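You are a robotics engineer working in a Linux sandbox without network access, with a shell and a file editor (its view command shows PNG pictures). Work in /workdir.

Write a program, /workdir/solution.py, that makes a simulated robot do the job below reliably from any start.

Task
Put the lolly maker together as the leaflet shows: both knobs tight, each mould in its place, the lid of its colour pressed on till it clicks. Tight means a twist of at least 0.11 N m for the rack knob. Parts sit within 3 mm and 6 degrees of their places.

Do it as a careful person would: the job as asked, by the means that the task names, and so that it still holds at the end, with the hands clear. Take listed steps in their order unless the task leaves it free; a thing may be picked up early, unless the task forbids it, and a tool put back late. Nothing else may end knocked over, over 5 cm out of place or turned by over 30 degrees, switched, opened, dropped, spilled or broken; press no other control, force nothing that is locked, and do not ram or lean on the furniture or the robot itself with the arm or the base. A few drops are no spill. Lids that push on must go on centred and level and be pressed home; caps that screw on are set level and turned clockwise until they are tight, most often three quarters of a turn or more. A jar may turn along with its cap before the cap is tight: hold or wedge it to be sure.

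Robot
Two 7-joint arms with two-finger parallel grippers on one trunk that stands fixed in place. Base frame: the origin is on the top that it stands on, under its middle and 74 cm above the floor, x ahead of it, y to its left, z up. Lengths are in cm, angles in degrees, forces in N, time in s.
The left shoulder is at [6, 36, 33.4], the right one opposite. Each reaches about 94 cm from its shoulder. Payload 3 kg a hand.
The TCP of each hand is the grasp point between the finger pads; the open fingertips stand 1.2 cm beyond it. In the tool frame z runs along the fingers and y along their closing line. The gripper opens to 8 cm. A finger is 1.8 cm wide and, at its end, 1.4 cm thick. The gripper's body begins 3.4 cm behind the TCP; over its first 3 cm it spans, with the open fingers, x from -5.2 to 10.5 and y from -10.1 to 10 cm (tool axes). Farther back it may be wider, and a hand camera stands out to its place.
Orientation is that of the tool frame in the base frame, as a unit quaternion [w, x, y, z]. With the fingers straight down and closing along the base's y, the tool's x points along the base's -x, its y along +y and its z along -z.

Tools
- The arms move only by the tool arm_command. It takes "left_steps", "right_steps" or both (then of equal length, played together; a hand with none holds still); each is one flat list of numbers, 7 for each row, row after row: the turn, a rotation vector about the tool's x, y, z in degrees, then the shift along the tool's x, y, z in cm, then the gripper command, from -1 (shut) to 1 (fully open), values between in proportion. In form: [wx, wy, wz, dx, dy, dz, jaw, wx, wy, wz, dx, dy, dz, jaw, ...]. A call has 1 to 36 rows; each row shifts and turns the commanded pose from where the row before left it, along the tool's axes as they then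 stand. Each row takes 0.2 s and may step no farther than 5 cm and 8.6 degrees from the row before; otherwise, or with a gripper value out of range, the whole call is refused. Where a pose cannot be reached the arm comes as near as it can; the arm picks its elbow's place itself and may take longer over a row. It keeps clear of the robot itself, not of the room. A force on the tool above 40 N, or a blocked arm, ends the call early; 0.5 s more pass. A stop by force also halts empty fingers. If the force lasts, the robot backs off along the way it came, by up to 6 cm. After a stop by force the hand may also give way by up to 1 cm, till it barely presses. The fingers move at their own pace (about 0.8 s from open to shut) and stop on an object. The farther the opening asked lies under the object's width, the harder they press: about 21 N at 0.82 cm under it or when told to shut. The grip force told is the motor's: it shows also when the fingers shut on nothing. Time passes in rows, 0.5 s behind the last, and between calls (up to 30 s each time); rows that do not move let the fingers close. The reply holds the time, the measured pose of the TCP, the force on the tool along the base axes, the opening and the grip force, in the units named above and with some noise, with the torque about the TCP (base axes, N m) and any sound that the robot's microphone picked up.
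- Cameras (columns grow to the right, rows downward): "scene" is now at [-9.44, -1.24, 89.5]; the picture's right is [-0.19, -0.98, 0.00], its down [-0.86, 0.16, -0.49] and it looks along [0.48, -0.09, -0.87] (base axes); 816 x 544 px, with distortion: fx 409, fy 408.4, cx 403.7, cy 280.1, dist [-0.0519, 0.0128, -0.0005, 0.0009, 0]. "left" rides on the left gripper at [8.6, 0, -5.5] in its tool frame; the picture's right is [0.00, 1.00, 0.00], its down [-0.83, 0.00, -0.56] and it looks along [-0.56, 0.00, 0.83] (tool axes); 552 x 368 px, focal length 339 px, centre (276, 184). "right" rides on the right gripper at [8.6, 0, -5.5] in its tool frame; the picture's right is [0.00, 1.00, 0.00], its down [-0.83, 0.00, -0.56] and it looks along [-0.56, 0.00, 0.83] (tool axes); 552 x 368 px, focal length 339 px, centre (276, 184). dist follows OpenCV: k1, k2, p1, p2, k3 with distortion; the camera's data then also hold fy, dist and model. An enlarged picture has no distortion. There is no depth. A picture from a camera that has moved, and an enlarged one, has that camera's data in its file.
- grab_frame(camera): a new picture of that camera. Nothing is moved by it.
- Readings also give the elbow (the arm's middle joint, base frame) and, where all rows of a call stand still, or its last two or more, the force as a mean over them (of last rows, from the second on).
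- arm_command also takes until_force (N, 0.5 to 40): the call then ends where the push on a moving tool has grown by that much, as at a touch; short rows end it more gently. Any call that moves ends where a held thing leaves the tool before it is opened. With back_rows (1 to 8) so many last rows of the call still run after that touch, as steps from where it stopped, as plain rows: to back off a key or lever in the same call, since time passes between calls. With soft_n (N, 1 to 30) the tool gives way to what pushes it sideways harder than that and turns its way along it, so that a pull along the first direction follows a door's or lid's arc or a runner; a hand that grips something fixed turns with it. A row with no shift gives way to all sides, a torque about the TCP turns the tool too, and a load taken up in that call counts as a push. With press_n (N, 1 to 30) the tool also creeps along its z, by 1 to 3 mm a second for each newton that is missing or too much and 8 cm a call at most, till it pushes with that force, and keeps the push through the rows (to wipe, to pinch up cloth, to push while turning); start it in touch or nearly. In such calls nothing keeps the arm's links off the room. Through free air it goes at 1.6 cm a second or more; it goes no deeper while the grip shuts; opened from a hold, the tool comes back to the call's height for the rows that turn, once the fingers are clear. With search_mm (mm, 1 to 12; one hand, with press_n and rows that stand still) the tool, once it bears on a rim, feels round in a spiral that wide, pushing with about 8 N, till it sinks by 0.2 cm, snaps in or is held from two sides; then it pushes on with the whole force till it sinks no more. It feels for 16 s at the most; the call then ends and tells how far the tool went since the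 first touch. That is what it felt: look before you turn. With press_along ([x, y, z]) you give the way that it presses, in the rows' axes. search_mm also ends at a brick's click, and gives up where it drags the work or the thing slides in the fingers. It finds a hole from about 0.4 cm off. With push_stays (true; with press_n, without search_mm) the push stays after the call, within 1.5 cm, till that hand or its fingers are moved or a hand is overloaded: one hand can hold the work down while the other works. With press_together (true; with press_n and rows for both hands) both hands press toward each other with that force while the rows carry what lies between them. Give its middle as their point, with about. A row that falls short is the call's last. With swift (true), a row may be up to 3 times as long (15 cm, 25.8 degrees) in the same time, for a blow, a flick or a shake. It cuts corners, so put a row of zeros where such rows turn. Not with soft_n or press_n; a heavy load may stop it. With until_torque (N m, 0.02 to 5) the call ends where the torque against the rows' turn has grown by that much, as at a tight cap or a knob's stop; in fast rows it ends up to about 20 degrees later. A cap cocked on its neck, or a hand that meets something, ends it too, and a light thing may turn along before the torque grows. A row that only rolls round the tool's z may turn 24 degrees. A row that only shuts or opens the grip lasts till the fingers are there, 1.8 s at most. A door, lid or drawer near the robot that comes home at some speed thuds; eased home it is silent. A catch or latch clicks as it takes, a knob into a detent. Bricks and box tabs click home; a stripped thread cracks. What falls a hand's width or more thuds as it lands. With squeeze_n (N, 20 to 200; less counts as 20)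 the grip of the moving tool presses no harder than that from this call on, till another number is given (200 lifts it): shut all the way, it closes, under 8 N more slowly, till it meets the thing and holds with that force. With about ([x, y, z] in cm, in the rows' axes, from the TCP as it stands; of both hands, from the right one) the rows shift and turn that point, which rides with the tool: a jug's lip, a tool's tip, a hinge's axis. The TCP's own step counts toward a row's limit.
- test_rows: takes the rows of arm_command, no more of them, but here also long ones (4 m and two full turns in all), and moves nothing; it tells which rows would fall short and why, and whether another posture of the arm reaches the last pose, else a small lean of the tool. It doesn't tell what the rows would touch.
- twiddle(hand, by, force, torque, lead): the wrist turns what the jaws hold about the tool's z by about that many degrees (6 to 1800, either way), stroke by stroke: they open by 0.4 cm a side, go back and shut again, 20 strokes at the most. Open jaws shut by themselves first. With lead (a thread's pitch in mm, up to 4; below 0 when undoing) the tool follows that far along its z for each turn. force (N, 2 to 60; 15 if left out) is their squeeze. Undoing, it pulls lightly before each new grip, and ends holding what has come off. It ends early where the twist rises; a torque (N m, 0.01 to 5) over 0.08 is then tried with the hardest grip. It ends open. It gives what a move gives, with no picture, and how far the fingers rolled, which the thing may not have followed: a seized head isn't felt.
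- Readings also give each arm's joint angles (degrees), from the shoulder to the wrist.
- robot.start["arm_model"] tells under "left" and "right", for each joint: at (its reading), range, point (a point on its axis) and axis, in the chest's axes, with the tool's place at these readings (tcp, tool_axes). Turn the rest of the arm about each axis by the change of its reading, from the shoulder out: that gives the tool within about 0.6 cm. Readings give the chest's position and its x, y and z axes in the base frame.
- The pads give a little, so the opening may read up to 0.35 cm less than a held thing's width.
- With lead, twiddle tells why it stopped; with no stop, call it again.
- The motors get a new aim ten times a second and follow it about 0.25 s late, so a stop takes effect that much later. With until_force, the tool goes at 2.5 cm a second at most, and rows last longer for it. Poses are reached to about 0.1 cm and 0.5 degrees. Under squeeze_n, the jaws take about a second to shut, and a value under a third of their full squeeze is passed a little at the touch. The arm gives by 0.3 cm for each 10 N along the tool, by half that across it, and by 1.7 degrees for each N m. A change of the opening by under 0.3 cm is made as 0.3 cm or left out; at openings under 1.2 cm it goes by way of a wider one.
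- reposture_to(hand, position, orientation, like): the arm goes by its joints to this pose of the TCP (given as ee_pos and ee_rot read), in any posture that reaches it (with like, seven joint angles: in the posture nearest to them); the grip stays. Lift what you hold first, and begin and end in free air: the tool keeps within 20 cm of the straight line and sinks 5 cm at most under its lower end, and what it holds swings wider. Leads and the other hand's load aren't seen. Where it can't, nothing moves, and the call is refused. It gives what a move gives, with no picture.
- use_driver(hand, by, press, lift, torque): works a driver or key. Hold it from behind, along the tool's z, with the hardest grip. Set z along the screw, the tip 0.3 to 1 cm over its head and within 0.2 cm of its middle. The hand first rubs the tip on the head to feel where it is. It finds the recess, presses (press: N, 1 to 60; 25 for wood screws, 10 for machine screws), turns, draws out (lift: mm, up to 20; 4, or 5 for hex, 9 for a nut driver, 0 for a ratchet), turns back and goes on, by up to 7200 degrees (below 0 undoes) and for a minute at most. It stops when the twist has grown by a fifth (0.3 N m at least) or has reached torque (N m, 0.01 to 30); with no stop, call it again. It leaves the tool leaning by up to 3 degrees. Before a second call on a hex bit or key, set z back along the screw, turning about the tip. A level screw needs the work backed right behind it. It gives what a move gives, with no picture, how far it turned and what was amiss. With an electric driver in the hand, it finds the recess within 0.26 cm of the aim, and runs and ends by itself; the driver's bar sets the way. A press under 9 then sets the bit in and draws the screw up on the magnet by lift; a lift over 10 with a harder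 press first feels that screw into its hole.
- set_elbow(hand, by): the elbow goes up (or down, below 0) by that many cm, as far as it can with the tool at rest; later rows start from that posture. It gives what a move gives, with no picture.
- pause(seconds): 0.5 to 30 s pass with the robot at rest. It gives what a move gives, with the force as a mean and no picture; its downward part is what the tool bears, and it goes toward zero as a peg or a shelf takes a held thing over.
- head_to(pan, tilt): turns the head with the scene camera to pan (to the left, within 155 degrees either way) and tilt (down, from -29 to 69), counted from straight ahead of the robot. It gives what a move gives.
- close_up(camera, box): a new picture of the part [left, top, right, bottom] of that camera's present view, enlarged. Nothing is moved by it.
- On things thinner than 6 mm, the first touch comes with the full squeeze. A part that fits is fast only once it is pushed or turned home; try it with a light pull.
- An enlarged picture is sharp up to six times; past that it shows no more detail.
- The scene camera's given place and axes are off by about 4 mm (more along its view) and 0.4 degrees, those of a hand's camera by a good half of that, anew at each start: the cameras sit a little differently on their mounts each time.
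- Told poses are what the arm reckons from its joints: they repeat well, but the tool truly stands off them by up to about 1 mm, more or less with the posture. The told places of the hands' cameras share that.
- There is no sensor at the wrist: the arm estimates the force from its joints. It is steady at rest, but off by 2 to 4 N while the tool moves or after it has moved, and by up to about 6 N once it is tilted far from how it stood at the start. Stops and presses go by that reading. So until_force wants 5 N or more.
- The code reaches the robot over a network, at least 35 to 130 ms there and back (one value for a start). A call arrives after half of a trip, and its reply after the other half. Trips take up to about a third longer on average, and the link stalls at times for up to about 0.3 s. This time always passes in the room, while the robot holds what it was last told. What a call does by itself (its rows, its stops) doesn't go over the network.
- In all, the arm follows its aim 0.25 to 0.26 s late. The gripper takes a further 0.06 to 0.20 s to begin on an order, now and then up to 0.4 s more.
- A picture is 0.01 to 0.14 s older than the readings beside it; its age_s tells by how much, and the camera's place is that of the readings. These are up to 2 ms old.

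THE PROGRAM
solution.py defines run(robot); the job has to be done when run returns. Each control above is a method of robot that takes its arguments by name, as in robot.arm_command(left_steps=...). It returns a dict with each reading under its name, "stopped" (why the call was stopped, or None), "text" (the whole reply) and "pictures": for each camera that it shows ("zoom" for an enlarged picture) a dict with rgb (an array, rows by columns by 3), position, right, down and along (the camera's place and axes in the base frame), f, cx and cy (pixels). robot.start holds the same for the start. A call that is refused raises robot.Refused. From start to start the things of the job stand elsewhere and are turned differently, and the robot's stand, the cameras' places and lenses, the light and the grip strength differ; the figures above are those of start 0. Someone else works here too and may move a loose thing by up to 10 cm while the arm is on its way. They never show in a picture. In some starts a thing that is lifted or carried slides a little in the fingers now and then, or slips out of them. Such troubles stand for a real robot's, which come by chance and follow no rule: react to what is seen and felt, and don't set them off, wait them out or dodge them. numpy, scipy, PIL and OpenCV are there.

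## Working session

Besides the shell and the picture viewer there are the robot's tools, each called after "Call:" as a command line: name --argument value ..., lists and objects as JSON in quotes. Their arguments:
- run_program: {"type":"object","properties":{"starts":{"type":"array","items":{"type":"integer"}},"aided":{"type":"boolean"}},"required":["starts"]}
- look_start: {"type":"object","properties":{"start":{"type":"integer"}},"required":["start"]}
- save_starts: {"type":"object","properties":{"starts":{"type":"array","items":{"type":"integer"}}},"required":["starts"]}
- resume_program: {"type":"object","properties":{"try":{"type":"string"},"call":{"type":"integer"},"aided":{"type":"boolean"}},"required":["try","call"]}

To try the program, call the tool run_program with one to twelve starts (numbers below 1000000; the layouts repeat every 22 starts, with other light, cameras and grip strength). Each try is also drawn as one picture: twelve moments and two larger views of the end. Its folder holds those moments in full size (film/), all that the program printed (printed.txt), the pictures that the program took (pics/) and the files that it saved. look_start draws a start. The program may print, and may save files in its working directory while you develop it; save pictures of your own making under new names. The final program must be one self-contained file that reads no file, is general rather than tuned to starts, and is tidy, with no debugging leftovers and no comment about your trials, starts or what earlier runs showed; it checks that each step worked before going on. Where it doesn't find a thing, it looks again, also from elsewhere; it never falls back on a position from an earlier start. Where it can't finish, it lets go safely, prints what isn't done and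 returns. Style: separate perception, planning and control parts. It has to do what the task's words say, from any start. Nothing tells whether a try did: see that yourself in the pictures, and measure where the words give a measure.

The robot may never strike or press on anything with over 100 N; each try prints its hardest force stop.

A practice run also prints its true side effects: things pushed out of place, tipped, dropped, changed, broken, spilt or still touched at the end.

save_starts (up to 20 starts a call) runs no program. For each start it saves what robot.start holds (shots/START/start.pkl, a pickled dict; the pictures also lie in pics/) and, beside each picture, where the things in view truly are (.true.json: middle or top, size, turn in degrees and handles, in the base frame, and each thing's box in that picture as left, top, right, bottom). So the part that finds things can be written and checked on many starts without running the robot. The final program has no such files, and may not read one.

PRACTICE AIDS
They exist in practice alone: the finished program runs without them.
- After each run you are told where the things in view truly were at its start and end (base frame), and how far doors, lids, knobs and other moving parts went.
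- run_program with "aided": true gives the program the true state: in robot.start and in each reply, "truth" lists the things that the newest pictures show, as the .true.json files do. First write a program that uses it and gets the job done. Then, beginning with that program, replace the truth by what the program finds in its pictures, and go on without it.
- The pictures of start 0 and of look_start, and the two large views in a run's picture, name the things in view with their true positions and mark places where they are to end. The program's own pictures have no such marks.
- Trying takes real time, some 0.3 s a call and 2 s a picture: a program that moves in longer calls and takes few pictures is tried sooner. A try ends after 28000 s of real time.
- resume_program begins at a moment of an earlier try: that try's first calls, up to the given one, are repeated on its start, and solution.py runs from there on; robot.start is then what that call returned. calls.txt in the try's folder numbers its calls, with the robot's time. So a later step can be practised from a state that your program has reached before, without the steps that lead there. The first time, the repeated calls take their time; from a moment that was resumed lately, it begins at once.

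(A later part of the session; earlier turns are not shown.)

Call:
run_program --starts '[107,108,143,123,124,117,114]'

```text
start 107: the program ran to its end; ended at 2554 s after 1577 calls; force stops 0; side effects: none; picture: runs/034_start107/film.png
truly, at the start (base frame, cm): lolly stand middle [49.2, 3.2, 3.0], turned 42.0 degrees; mould rack middle [22.3, -17.3, 2.2], turned 45.0 degrees; red lolly mould middle [28.1, -24.9, 4.1], turned 45.0 degrees; yellow lolly mould middle [18.7, -7.8, 3.3], turned 14.0 degrees; green lolly mould middle [50.5, -21.3, 3.3], turned -124.0 degrees; green lolly mould middle [41.0, -28.1, 3.3], turned -63.0 degrees; red lolly mould middle [26.3, -35.4, 4.1], turned 137.0 degrees; yellow lolly mould middle [49.9, -12.8, 3.3], turned -88.0 degrees; rack knob middle [65.2, 36.5, 0.9], turned -34.0 degrees; rack knob middle [83.0, 23.4, 1.6], turned -174.0 degrees; red lolly lid middle [72.5, 16.9, 3.1], turned -149.0 degrees; yellow lolly lid middle [56.6, 28.1, 2.3], turned -128.0 degrees; green lolly lid middle [71.2, 32.7, 5.5], turned 46.0 degrees; green lolly lid middle [72.5, 7.7, 3.1], turned -160.0 degrees; red lolly lid middle [65.9, 27.3, 5.5], turned 46.0 degrees; yellow lolly lid middle [76.5, 27.5, 5.5], turned 46.0 degrees
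truly, at the end (base frame, cm): lolly stand middle [49.1, 3.1, 3.0], turned 42.0 degrees; mould rack middle [49.1, 3.1, 4.4], turned 43.0 degrees; red lolly mould middle [28.1, -24.9, 4.1], turned 45.0 degrees; yellow lolly mould middle [18.7, -7.8, 3.3], turned 14.0 degrees; green lolly mould middle [50.5, -21.3, 3.3], turned -124.0 degrees; green lolly mould middle [41.0, -28.1, 3.3], turned -63.0 degrees; red lolly mould middle [26.3, -35.4, 4.1], turned 137.0 degrees; yellow lolly mould middle [49.9, -12.8, 3.3], turned -88.0 degrees; rack knob middle [41.1, -4.2, 5.5], turned -142.0 degrees; rack knob middle [54.0, 7.1, 5.6], turned 32.0 degrees; red lolly lid middle [72.5, 16.9, 3.1], turned -149.0 degrees; yellow lolly lid middle [56.6, 28.1, 2.3], turned -128.0 degrees; green lolly lid middle [71.2, 32.7, 5.5], turned 46.0 degrees; green lolly lid middle [72.5, 7.7, 3.1], turned -160.0 degrees; red lolly lid middle [65.9, 27.3, 5.5], turned 46.0 degrees; yellow lolly lid middle [65.5, 43.9, 1.7], turned 60.0 degrees
Trouble with the right knob: the left hand has missed the knob.
Looking from elsewhere: the left arm finds no way.
Trouble with the right knob: no knob for it is to be found.
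Trouble with the right knob: no knob for it is to be found.
Trouble with the right knob: no knob for it is to be found.
Trouble with the right knob: no knob for it is to be found.
Trouble with the right knob: no knob for it is to be found.
Trouble with the right knob: no knob for it is to be found.
Trouble with the right knob: no knob for it is to be found.
Trouble with the right knob: no knob for it is to be found.
Trouble with the right knob: no knob for it is to be found.
Not done: the right knob, the red mould at the back left, the yellow mould at the back middle, the green mould at the back right, the green mould at the front left, the red mould at the front middle, the yellow mould at the front right, the red lid at the back left, the yellow lid at the back middle, the green lid at the back right, the green lid at the front left, the red lid at the front middle, the yellow lid at the front right.

start 108: the program ran to its end; ended at 2684 s after 1630 calls; force stops 3, the hardest at 49 N; side effects: none; picture: runs/034_start108/film.png
truly, at the start (base frame, cm): lolly stand middle [42.4, 6.4, 3.0], turned 61.0 degrees; mould rack middle [19.4, -14.7, 2.2], turned 52.0 degrees; red lolly mould middle [26.1, -21.6, 4.1], turned 52.0 degrees; yellow lolly mould middle [58.3, -6.2, 3.3], turned 53.0 degrees; green lolly mould middle [33.0, -27.6, 4.1], turned -122.0 degrees; green lolly mould middle [39.2, -14.9, 4.1], turned -137.0 degrees; red lolly mould middle [51.4, -20.9, 3.3], turned -52.0 degrees; yellow lolly mould middle [30.6, -15.9, 4.1], turned 52.0 degrees; rack knob middle [82.0, 12.9, 0.8], turned 109.0 degrees; rack knob middle [90.4, 18.6, 0.8], turned -105.0 degrees; red lolly lid middle [71.4, 22.6, 5.5], turned 45.0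 degrees; yellow lolly lid middle [63.3, 18.0, 5.4], turned -139.0 degrees; green lolly lid middle [71.4, 33.2, 5.5], turned 45.0 degrees; green lolly lid middle [83.5, 32.7, 2.2], turned -68.0 degrees; red lolly lid middle [66.1, 27.9, 5.5], turned 45.0 degrees; yellow lolly lid middle [76.7, 27.9, 5.5], turned 45.0 degrees
truly, at the end (base frame, cm): lolly stand middle [53.5, 46.3, 3.0], turned 0.0 degrees; mould rack middle [53.5, 46.3, 4.4], turned 0.0 degrees; red lolly mould middle [26.1, -21.6, 4.1], turned 52.0 degrees; yellow lolly mould middle [58.3, -6.2, 3.3], turned 53.0 degrees; green lolly mould middle [33.0, -27.6, 4.1], turned -122.0 degrees; green lolly mould middle [39.2, -14.9, 4.1], turned -137.0 degrees; red lolly mould middle [51.4, -20.9, 3.3], turned -52.0 degrees; yellow lolly mould middle [30.6, -15.9, 4.1], turned 52.0 degrees; rack knob middle [42.7, 46.4, 5.5], turned 90.0 degrees; rack knob middle [64.3, 46.2, 5.5], turned 122.0 degrees; red lolly lid middle [76.1, 26.3, 5.5], turned 45.0 degrees; yellow lolly lid middle [69.9, 25.1, 3.1], turned 35.0 degrees; green lolly lid middle [76.1, 36.7, 5.5], turned 45.0 degrees; green lolly lid middle [87.3, 35.6, 2.2], turned -86.0 degrees; red lolly lid middle [70.9, 31.4, 5.5], turned 45.0 degrees; yellow lolly lid middle [81.4, 31.6, 5.5], turned 46.0 degrees
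Trouble with the left knob: the right hand has missed the knob.
Trouble with the right knob: no knob for it is to be found.
Trouble with the right knob: the left hand has missed the knob.
Trouble with the right knob: the left hand has missed the knob.
Trouble with the right knob: the left hand has missed the knob.
Trouble with the right knob: the left hand has missed the knob.
Trouble with the right knob: the left hand has missed the knob.
Trouble with the right knob: the left hand has missed the knob.
Trouble with the right knob: the left hand has missed the knob.
Trouble with the right knob: the left arm met something on its way.
Trouble with the rack: the stand is not where it was.
Trouble with the rack: the stand is not where it was.
Trouble with the rack: the stand is not where it was.
Trouble with the rack: the stand is not where it was.
Trouble with the left knob: the stand cannot be held.
Trouble with the left knob: the stand cannot be held.
Trouble with the left knob: the stand cannot be held.
Trouble with the left knob: the stand cannot be held.
Trouble with the left knob: the stand cannot be held.
Trouble with the left knob: the stand cannot be held.
Trouble with the left knob: the stand cannot be held.
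Trouble with the left knob: the stand cannot be held.
Trouble with the left knob: the stand cannot be held.
Trouble with the left knob: the stand cannot be held.
Not done: the left knob, the right knob, the red mould at the back left, the yellow mould at the back middle, the green mould at the back right, the green mould at the front left, the red mould at the front middle, the yellow mould at the front right, the red lid at the back left, the yellow lid at the back middle, the green lid at the back right, the green lid at the front left, the red lid at the front middle, the yellow lid at the front right.

start 143: the program ran to its end; ended at 772 s after 481 calls; force stops 1, the hardest at 46 N; side effects: none; picture: runs/034_start143/film.png
truly, at the start (base frame, cm): lolly stand middle [43.8, 8.2, 3.0], turned 23.0 degrees; mould rack middle [22.3, -17.3, 2.2], turned 45.0 degrees; red lolly mould middle [29.0, -27.9, 4.1], turned -64.0 degrees; yellow lolly mould middle [24.5, -0.8, 3.3], turned 132.0 degrees; green lolly mould middle [18.5, -38.7, 1.5], turned 146.0 degrees; green lolly mould middle [44.3, -15.1, 3.3], turned -140.0 degrees; red lolly mould middle [28.4, -35.8, 4.1], turned -61.0 degrees; yellow lolly mould middle [55.1, -6.4, 3.3], turned -157.0 degrees; rack knob middle [81.3, 10.7, 0.8], turned -131.0 degrees; rack knob middle [69.0, -0.7, 0.8], turned 23.0 degrees; red lolly lid middle [71.4, 22.6, 5.5], turned 45.0 degrees; yellow lolly lid middle [70.3, 13.6, 3.1], turned 114.0 degrees; green lolly lid middle [71.4, 33.2, 5.5], turned 45.0 degrees; green lolly lid middle [78.8, 21.8, 3.1], turned 126.0 degrees; red lolly lid middle [66.1, 27.9, 5.5], turned 45.0 degrees; yellow lolly lid middle [76.7, 27.9, 5.5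], turned 45.0 degrees
truly, at the end (base frame, cm): lolly stand middle [61.7, 49.5, 3.0], turned 2.0 degrees; mould rack middle [61.7, 49.6, 4.4], turned -178.0 degrees; red lolly mould middle [29.0, -27.9, 4.1], turned -64.0 degrees; yellow lolly mould middle [24.5, -0.8, 3.3], turned 132.0 degrees; green lolly mould middle [18.5, -38.7, 1.5], turned 146.0 degrees; green lolly mould middle [44.3, -15.1, 3.3], turned -140.0 degrees; red lolly mould middle [28.4, -35.8, 4.1], turned -61.0 degrees; yellow lolly mould middle [55.1, -6.4, 3.3], turned -157.0 degrees; rack knob middle [81.3, 10.7, 0.8], turned -131.0 degrees; rack knob middle [51.0, 49.2, 5.5], turned -152.0 degrees; red lolly lid middle [71.4, 22.6, 5.5], turned 45.0 degrees; yellow lolly lid middle [70.3, 13.6, 3.1], turned 114.0 degrees; green lolly lid middle [71.4, 33.2, 5.5], turned 45.0 degrees; green lolly lid middle [78.8, 21.8, 3.1], turned 126.0 degrees; red lolly lid middle [66.1, 27.9, 5.5], turned 45.0 degrees; yellow lolly lid middle [76.7, 27.9, 5.5], turned 45.0 degrees
Trouble with the left knob: the right hand has missed the knob.
Trouble with the left knob: the left hand is stopped on its way in.
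Trouble with the left knob: the left hand is stopped on its way in.
Trouble with the left knob: the left hand is stopped on its way in.
Trouble with the left knob: the stand is not where it was.
Trouble with the left knob: the stand cannot be held.
Trouble with the left knob: the stand cannot be held.
Trouble with the left knob: the stand cannot be held.
Trouble with the left knob: the stand cannot be held.
Trouble with the left knob: the stand cannot be held.
Trouble with the left knob: the stand cannot be held.
Not done: the left knob, the right knob, the red mould at the back left, the yellow mould at the back middle, the green mould at the back right, the green mould at the front left, the red mould at the front middle, the yellow mould at the front right, the red lid at the back left, the yellow lid at the back middle, the green lid at the back right, the green lid at the front left, the red lid at the front middle, the yellow lid at the front right.

start 123: the program ran to its end; ended at 2416 s after 1386 calls; force stops 2, the hardest at 74 N; side effects: none; picture: runs/034_start123/film.png
truly, at the start (base frame, cm): lolly stand middle [48.8, 1.4, 3.0], turned 59.0 degrees; mould rack middle [21.4, -15.6, 2.2], turned 48.0 degrees; red lolly mould middle [26.9, -25.3, 4.1], turned 44.0 degrees; yellow lolly mould middle [40.6, -15.6, 4.1], turned -130.0 degrees; green lolly mould middle [52.7, -16.8, 3.3], turned -69.0 degrees; green lolly mould middle [44.7, -24.1, 1.5], turned 63.0 degrees; red lolly mould middle [37.1, -35.3, 3.3], turned 121.0 degrees; yellow lolly mould middle [32.5, -17.4, 4.1], turned 48.0 degrees; rack knob middle [76.5, 36.7, 1.6], turned -95.0 degrees; rack knob middle [64.8, -5.5, 0.8], turned 22.0 degrees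; red lolly lid middle [74.7, 18.8, 2.5], turned 39.0 degrees; yellow lolly lid middle [80.0, 18.4, 3.1], turned 158.0 degrees; green lolly lid middle [72.7, 29.8, 3.1], turned -147.0 degrees; green lolly lid middle [63.4, 15.3, 5.4], turned 160.0 degrees; red lolly lid middle [66.1, 28.9, 5.5], turned 41.0 degrees; yellow lolly lid middle [78.1, 26.4, 5.5], turned 78.0 degrees
truly, at the end (base frame, cm): lolly stand middle [58.5, 62.0, 3.0], turned -158.0 degrees; mould rack middle [58.5, 62.0, 4.4], turned -158.0 degrees; red lolly mould middle [26.9, -25.3, 4.1], turned 44.0 degrees; yellow lolly mould middle [40.6, -15.6, 4.1], turned -130.0 degrees; green lolly mould middle [52.7, -16.8, 3.3], turned -69.0 degrees; green lolly mould middle [44.7, -24.1, 1.5], turned 63.0 degrees; red lolly mould middle [37.1, -35.3, 3.3], turned 121.0 degrees; yellow lolly mould middle [32.5, -17.4, 4.1], turned 48.0 degrees; rack knob middle [48.5, 58.0, 6.1], turned -94.0 degrees; rack knob middle [68.6, 66.0, 5.5], turned 135.0 degrees; red lolly lid middle [74.7, 18.8, 2.5], turned 39.0 degrees; yellow lolly lid middle [80.0, 18.4, 3.1], turned 158.0 degrees; green lolly lid middle [72.7, 29.8, 3.1], turned -147.0 degrees; green lolly lid middle [63.4, 15.2, 5.4], turned 159.0 degrees; red lolly lid middle [66.0, 28.7, 5.5], turned 41.0 degrees; yellow lolly lid middle [78.1, 26.4, 5.5], turned 78.0 degrees
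Trouble with the left knob: the right hand has missed the knob.
While looking round: the left arm met something on its way.
Trouble with the left knob: the left hand is stopped on its way in.
Trouble with the rack: no rack for it is to be found.
Trouble with the left knob: there is no grip on any knob for it.
Trouble with the left knob: the stand cannot be held.
Trouble with the left knob: the stand cannot be held.
Trouble with the left knob: the stand cannot be held.
Trouble with the left knob: the stand cannot be held.
Trouble with the left knob: the stand cannot be held.
Trouble with the left knob: the stand cannot be held.
Trouble with the left knob: the stand cannot be held.
Trouble with the left knob: the stand cannot be held.
Not done: the left knob, the right knob, the red mould at the back left, the yellow mould at the back middle, the green mould at the back right, the green mould at the front left, the red mould at the front middle, the yellow mould at the front right, the red lid at the back left, the yellow lid at the back middle, the green lid at the back right, the green lid at the front left, the red lid at the front middle, the yellow lid at the front right.

start 124: the program ran to its end; ended at 1861 s after 1276 calls; force stops 0; side effects: none; picture: runs/034_start124/film.png
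truly, at the start (base frame, cm): lolly stand middle [46.5, 5.7, 3.0], turned 33.0 degrees; mould rack middle [22.4, -15.5, 2.2], turned 45.0 degrees; red lolly mould middle [26.6, -28.2, 4.1], turned -48.0 degrees; yellow lolly mould middle [49.7, -10.4, 3.3], turned -156.0 degrees; green lolly mould middle [19.5, -38.8, 1.5], turned 133.0 degrees; green lolly mould middle [42.0, -29.8, 1.5], turned 41.0 degrees; red lolly mould middle [38.6, -32.7, 1.5], turned 71.0 degrees; yellow lolly mould middle [41.7, -17.4, 4.1], turned -104.0 degrees; rack knob middle [66.0, 12.7, 1.6], turned 77.0 degrees; rack knob middle [80.6, 24.2, 1.6], turned 85.0 degrees; red lolly lid middle [74.0, 21.9, 5.4], turned 51.0 degrees; yellow lolly lid middle [78.9, 41.3, 1.8], turned -14.0 degrees; green lolly lid middle [71.4, 33.2, 5.5], turned 45.0 degrees; green lolly lid middle [63.2, 49.9, 2.3], turned 38.0 degrees; red lolly lid middle [66.1, 27.9, 5.5], turned 45.0 degrees; yellow lolly lid middle [76.7, 27.9, 5.5], turned 45.0 degrees
truly, at the end (base frame, cm): lolly stand middle [48.5, 4.3, 3.0], turned -3.0 degrees; mould rack middle [48.5, 4.3, 4.4], turned -3.0 degrees; red lolly mould middle [43.2, 7.5, 4.1], turned -94.0 degrees; yellow lolly mould middle [48.8, 7.2, 4.1], turned -151.0 degrees; green lolly mould middle [42.8, 1.8, 4.1], turned -179.0 degrees; green lolly mould middle [54.3, 6.9, 4.1], turned 155.0 degrees; red lolly mould middle [48.4, 1.4, 4.1], turned -89.0 degrees; yellow lolly mould middle [53.9, 1.1, 4.1], turned -24.0 degrees; rack knob middle [37.8, 5.0, 5.5], turned -93.0 degrees; rack knob middle [59.3, 3.7, 5.5], turned -147.0 degrees; red lolly lid middle [48.4, 1.4, 6.7], turned -35.0 degrees; yellow lolly lid middle [53.9, 1.1, 6.7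], turned 107.0 degrees; green lolly lid middle [54.3, 6.9, 6.7], turned 8.0 degrees; green lolly lid middle [42.8, 1.8, 6.7], turned -162.0 degrees; red lolly lid middle [43.2, 7.5, 6.7], turned 1.0 degrees; yellow lolly lid middle [48.8, 7.2, 6.7], turned -25.0 degrees
Trouble with the left knob: the right hand has missed the knob.
Trouble with the right knob: the left hand has missed the knob.
Trouble with the right knob: no knob for it is to be found.
Trouble with the right knob: the left hand has missed the knob.
The lolly maker is put together.

start 117: the program ran to its end; ended at 1328 s after 890 calls; force stops 0; side effects: none; picture: runs/034_start117/film.png
truly, at the start (base frame, cm): lolly stand middle [40.9, 3.8, 3.0], turned 45.0 degrees; mould rack middle [22.3, -17.3, 2.2], turned 45.0 degrees; red lolly mould middle [28.1, -24.9, 4.1], turned 45.0 degrees; yellow lolly mould middle [55.2, -4.0, 3.3], turned 87.0 degrees; green lolly mould middle [17.9, -42.8, 1.5], turned 74.0 degrees; green lolly mould middle [50.7, -15.0, 3.3], turned -180.0 degrees; red lolly mould middle [29.5, -39.6, 3.3], turned 79.0 degrees; yellow lolly mould middle [44.6, -30.0, 1.5], turned -122.0 degrees; rack knob middle [62.7, -7.2, 0.8], turned 6.0 degrees; rack knob middle [85.8, 17.1, 1.0], turned 150.0 degrees; red lolly lid middle [74.6, 19.6, 3.1], turned -150.0 degrees; yellow lolly lid middle [68.4, 13.0, 3.1], turned 166.0 degrees; green lolly lid middle [71.4, 33.2, 5.5], turned 45.0 degrees; green lolly lid middle [66.5, 48.2, 1.7], turned -61.0 degrees; red lolly lid middle [66.1, 27.9, 5.5], turned 45.0 degrees; yellow lolly lid middle [76.7, 27.9, 5.5], turned 45.0 degrees
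truly, at the end (base frame, cm): lolly stand middle [41.0, 4.0, 3.0], turned 45.0 degrees; mould rack middle [40.9, 4.1, 4.4], turned 45.0 degrees; red lolly mould middle [35.0, 2.1, 4.1], turned 9.0 degrees; yellow lolly mould middle [38.9, 6.0, 4.1], turned 120.0 degrees; green lolly mould middle [39.1, -1.9, 4.1], turned -178.0 degrees; green lolly mould middle [42.9, 10.0, 4.1], turned -176.0 degrees; red lolly mould middle [43.1, 2.0, 4.1], turned 41.0 degrees; yellow lolly mould middle [47.0, 6.0, 4.1], turned -155.0 degrees; rack knob middle [33.3, -3.6, 5.5], turned 134.0 degrees; rack knob middle [48.6, 11.6, 5.5], turned -112.0 degrees; red lolly lid middle [43.1, 2.0, 6.7], turned -122.0 degrees; yellow lolly lid middle [47.0, 6.0, 6.7], turned -13.0 degrees; green lolly lid middle [42.9, 10.0, 6.7], turned 11.0 degrees; green lolly lid middle [39.1, -1.9, 6.7], turned 61.0 degrees; red lolly lid middle [35.0, 2.1, 6.7], turned -92.0 degrees; yellow lolly lid middle [38.9, 6.0, 6.7], turned 10.0 degrees
The lolly maker is put together.

start 114: the program ran to its end; ended at 1372 s after 891 calls; force stops 0; side effects: none; picture: runs/034_start114/film.png
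truly, at the start (base frame, cm): lolly stand middle [43.0, 5.9, 3.0], turned 36.0 degrees; mould rack middle [22.5, -16.4, 2.2], turned 44.0 degrees; red lolly mould middle [28.3, -24.0, 4.1], turned 44.0 degrees; yellow lolly mould middle [56.7, 0.2, 3.3], turned -33.0 degrees; green lolly mould middle [19.3, -42.2, 1.5], turned 78.0 degrees; green lolly mould middle [35.5, -26.1, 4.1], turned 44.0 degrees; red lolly mould middle [54.6, -17.1, 3.3], turned 46.0 degrees; yellow lolly mould middle [40.4, -20.3, 4.1], turned -9.0 degrees; rack knob middle [76.8, 8.6, 1.2], turned 148.0 degrees; rack knob middle [86.4, 32.6, 0.8], turned -24.0 degrees; red lolly lid middle [71.2, 14.7, 3.1], turned -152.0 degrees; yellow lolly lid middle [80.7, 23.8, 3.0], turned 146.0 degrees; green lolly lid middle [71.4, 33.2, 5.5], turned 45.0 degrees; green lolly lid middle [70.0, 42.4, 2.3], turned -36.0 degrees; red lolly lid middle [66.1, 27.9, 5.5], turned 45.0 degrees; yellow lolly lid middle [76.7, 27.9, 5.5], turned 45.0 degrees
truly, at the end (base frame, cm): lolly stand middle [42.7, 5.9, 3.0], turned 35.0 degrees; mould rack middle [42.7, 5.9, 4.4], turned 35.0 degrees; red lolly mould middle [44.4, 3.6, 4.1], turned 81.0 degrees; yellow lolly mould middle [41.1, 8.3, 4.1], turned 61.0 degrees; green lolly mould middle [39.8, 0.4, 4.1], turned -43.0 degrees; green lolly mould middle [45.7, 11.5, 4.1], turned 42.0 degrees; red lolly mould middle [36.5, 5.1, 4.1], turned 145.0 degrees; yellow lolly mould middle [48.9, 6.7, 4.1], turned 44.0 degrees; rack knob middle [51.5, 12.1, 5.5], turned 178.0 degrees; rack knob middle [33.9, -0.3, 5.5], turned -171.0 degrees; red lolly lid middle [44.4, 3.6, 6.7], turned 5.0 degrees; yellow lolly lid middle [48.9, 6.7, 6.7], turned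 62.0 degrees; green lolly lid middle [45.7, 11.5, 6.7], turned 7.0 degrees; green lolly lid middle [39.8, 0.4, 6.7], turned -92.0 degrees; red lolly lid middle [36.5, 5.1, 6.7], turned -52.0 degrees; yellow lolly lid middle [41.1, 8.3, 6.7], turned -24.0 degrees
The lolly maker is put together.
```

```bash
cd /workdir; for s in 107 108 143 123 124; do echo == $s; n=$(grep -n "TROUBLE" runs/034_start$s/log.txt | head -1 | cut -d: -f1); sed -n "$((n-9)),$((n+1))p" runs/034_start$s/log.txt | sed 's/, /,/g; s/\.0\([],]\)/\1/g' | cut -c1-150; done
```

```text
== 107
[544]   stand [0.05,-0.03,0] 0.0 sup 0.95 0.45
[548]   advance right short [-0.04,-0.02,0] force [1.1,0.6,1]
[550]   closed right gap 2.54 for 2.62 force [0.4,0.4,1.5]
[550] screw left [-9.89,25.62,36.87,121.63,-23.87,39.87,-34.71] [11.37,8.72,29.68,142.62,-8.62,30.07,5.86]
[555]   stand [-0.12,0.12,0] 0.03 sup 0.9 0.54
[559]     arm_command STOP stopped in row 10 (left hand): the force on the tool changed by as much as was asked 
[559]   advance left short [-0.09,-0.06,-0.72] force [0.5,-0.8,0.4]
[562]   advance left short [0.01,0.01,0.03] force [0.9,1.2,1.4]
[563]   closed left gap 0.48 for 2.62 force [3,2.9,0.9]
[567] TROUBLE the left hand has missed the knob 
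[583]   stand [-0.02,-0.03,-0.01] 0.16 sup 0.95 0.61
== 108
[433]     rolled 2.44 [-0.04,-0.01,-0.11] [-1.9,-0.4,-3.1] [2.5,1.8,1] -0.07 [5,22,36,144,-35,22,-1]
[434]     rolled 2.44 [-0.06,0.01,-0.05] [-1.6,1.1,-1] [2.9,1.1,1.1] 0.29 [17,19,26,144,-24,20,46]
[436]     rolled 2.49 [0.01,-0.01,-0.08] [0.8,-2,-1.5] [0.2,2,0.6] -0.09 [30,18,14,145,-13,18,96]
[444]   closed right gap 2.58 for 2.62 force [-1.3,1.1,2.3]
[446]     rolled 2.46 [0.05,0,-0.08] [-1.9,0,-0.2] [0.7,0.9,0.7] -0.17 [-15,32,54,141,-56,31,-100]
[447]     rolled 2.49 [-0.02,-0.05,-0.09] [-4.4,0.6,-1] [2.4,3.6,2.1] 0.41 [-6,26,45,142,-46,26,-51]
[449]     arm_command STOP stopped in row 3 (right hand): the held thing left the tool 
[449]     rolled 0.0 [-0.39,-0.73,-0.28] [-2.4,-2.3,0.9] [1.6,0.5,1] 0.06 [6,21,35,145,-35,22,-2]
[458]   closed right gap 0.0 for 2.62 force [1.2,-1.5,-2.2]
[461] TROUBLE the right hand has missed the knob 
[494]   stand [-0.02,-0.02,-0] 3.18 sup 0.04 0.71
== 143
[404]   closed right gap 2.56 for 2.62 force [-1.7,0.8,0]
[405]     rolled 2.56 [-0.04,-0.07,0.01] [0.7,0.8,-0.5] [-2,-4,-1.8] 0.1 [6,30,44,136,-44,29,-99]
[406]     rolled 2.52 [-0.06,-0.07,-0.04] [-1.4,-0.7,0.3] [-1.8,-4,-0.7] 0.14 [16,25,34,138,-34,25,-50]
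[408]     rolled 2.48 [-0.03,-0.09,-0.02] [-1.5,-0.4,-0.9] [-1.6,-3.7,-1.1] 0.05 [28,22,24,138,-23,23,-1]
[409]     rolled 2.59 [-0.08,-0.04,-0.06] [-2.3,0.7,-1.7] [-0.4,-1.7,-1.2] 0.04 [40,21,14,139,-12,21,47]
[410]     arm_command STOP stopped in row 3 (right hand): the held thing left the tool 
[410]     rolled 0.0 [-0.06,0.01,0.03] [-1.6,-0.3,-0.5] [0.7,-1.1,-1] -0.01 [52,20,3,139,-2,21,95]
[413]     arm_command STOP stopped in row 6 (right hand): the force on the tool passed its limit at 46 N (the readings are from after the stop) 
[418]   closed right gap 0.0 for 2.62 force [-16.1,-8.3,-0.1]
[422] TROUBLE the right hand has missed the knob 
[457]   stand [0.1,-0.05,-0] 0.83 sup 0.04 0.66
== 123
[480]     rolled 2.52 [-0.04,0.02,-0.03] [-1.5,-3.2,0.5] [-0.2,-2,0.1] 0.71 [23,18,13,143,-12,20,93]
[486]   closed right gap 2.44 for 2.62 force [-0.1,-4.1,2.1]
[487]     rolled 2.52 [-0.05,0.08,-0.03] [-0.7,2.9,0] [0.5,-2.4,1.5] 0.57 [-22,32,52,139,-54,32,-101]
[488]     rolled 2.58 [-0.12,-0.07,-0.06] [-0.8,-2.6,0.4] [0.9,0.6,-1.2] 0.59 [-12,26,43,140,-44,27,-51]
[489]     rolled 2.44 [-0.31,-0.32,-0.09] [-8.3,-10.2,2] [6,9.2,-0.9] 0.44 [-2,22,34,142,-33,23,-1]
[491]     arm_command STOP stopped in row 3 (right hand): the held thing left the tool 
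[491]     rolled 0.0 [-0.09,-0.08,-0.02] [0.6,-1.2,-0.6] [-2.9,-0.3,0.9] -0.06 [10,20,23,142,-22,21,47]
[496]     arm_command STOP stopped in row 2 (left hand): the force on the tool passed its limit at 74 N (the readings are from after the stop) 
[500]   closed right gap 0.0 for 2.62 force [-0.6,13.1,0.4]
[505] TROUBLE the right hand has missed the knob 
[510]     reposture_to STOP stopped (left hand): the force on the tool passed its limit at 48 N (the readings are from after the stop) 
== 124
[446]     rolled 2.46 [-0.03,0.1,0.01] [-2.9,0.1,0.9] [4.2,-1.4,0.1] 0.39 [22,21,23,140,-22,21,46]
[447]     rolled 2.52 [0.04,0.06,0.01] [0.7,1.9,1.5] [-0.8,-3,0.4] 0.18 [33,20,14,141,-13,21,95]
[454]   closed right gap 2.44 for 2.62 force [-2.7,0.9,0.2]
[456]     rolled 2.52 [0.03,0.01,0] [0.3,1.8,0.8] [1,-3.4,-0.9] 0.36 [-10,33,52,137,-53,33,-102]
[457]     rolled 2.6 [0.09,-0.04,-0.01] [-1.4,0.5,0.1] [0.8,-2.1,-0.9] 0.32 [-2,28,44,138,-44,28,-52]
[458]     rolled 2.14 [-0.35,-0.25,-0.04] [-10.6,-5.3,2.9] [11.2,5,-1.2] 0.24 [10,23,34,140,-32,24,-3]
[460]     arm_command STOP stopped in row 3 (right hand): the held thing left the tool 
[460]     rolled 0.0 [-0.69,-0.45,-0.15] [-2.8,-0.8,2.4] [3.4,-0.6,-0.6] -0.03 [19,21,26,141,-23,22,37]
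[466]   closed right gap 0.0 for 2.62 force [0,-0.9,0.3]
[469] TROUBLE the right hand has missed the knob 
[502]   stand [0.39,0.37,0] 1.91 sup 0.05 0.74
```

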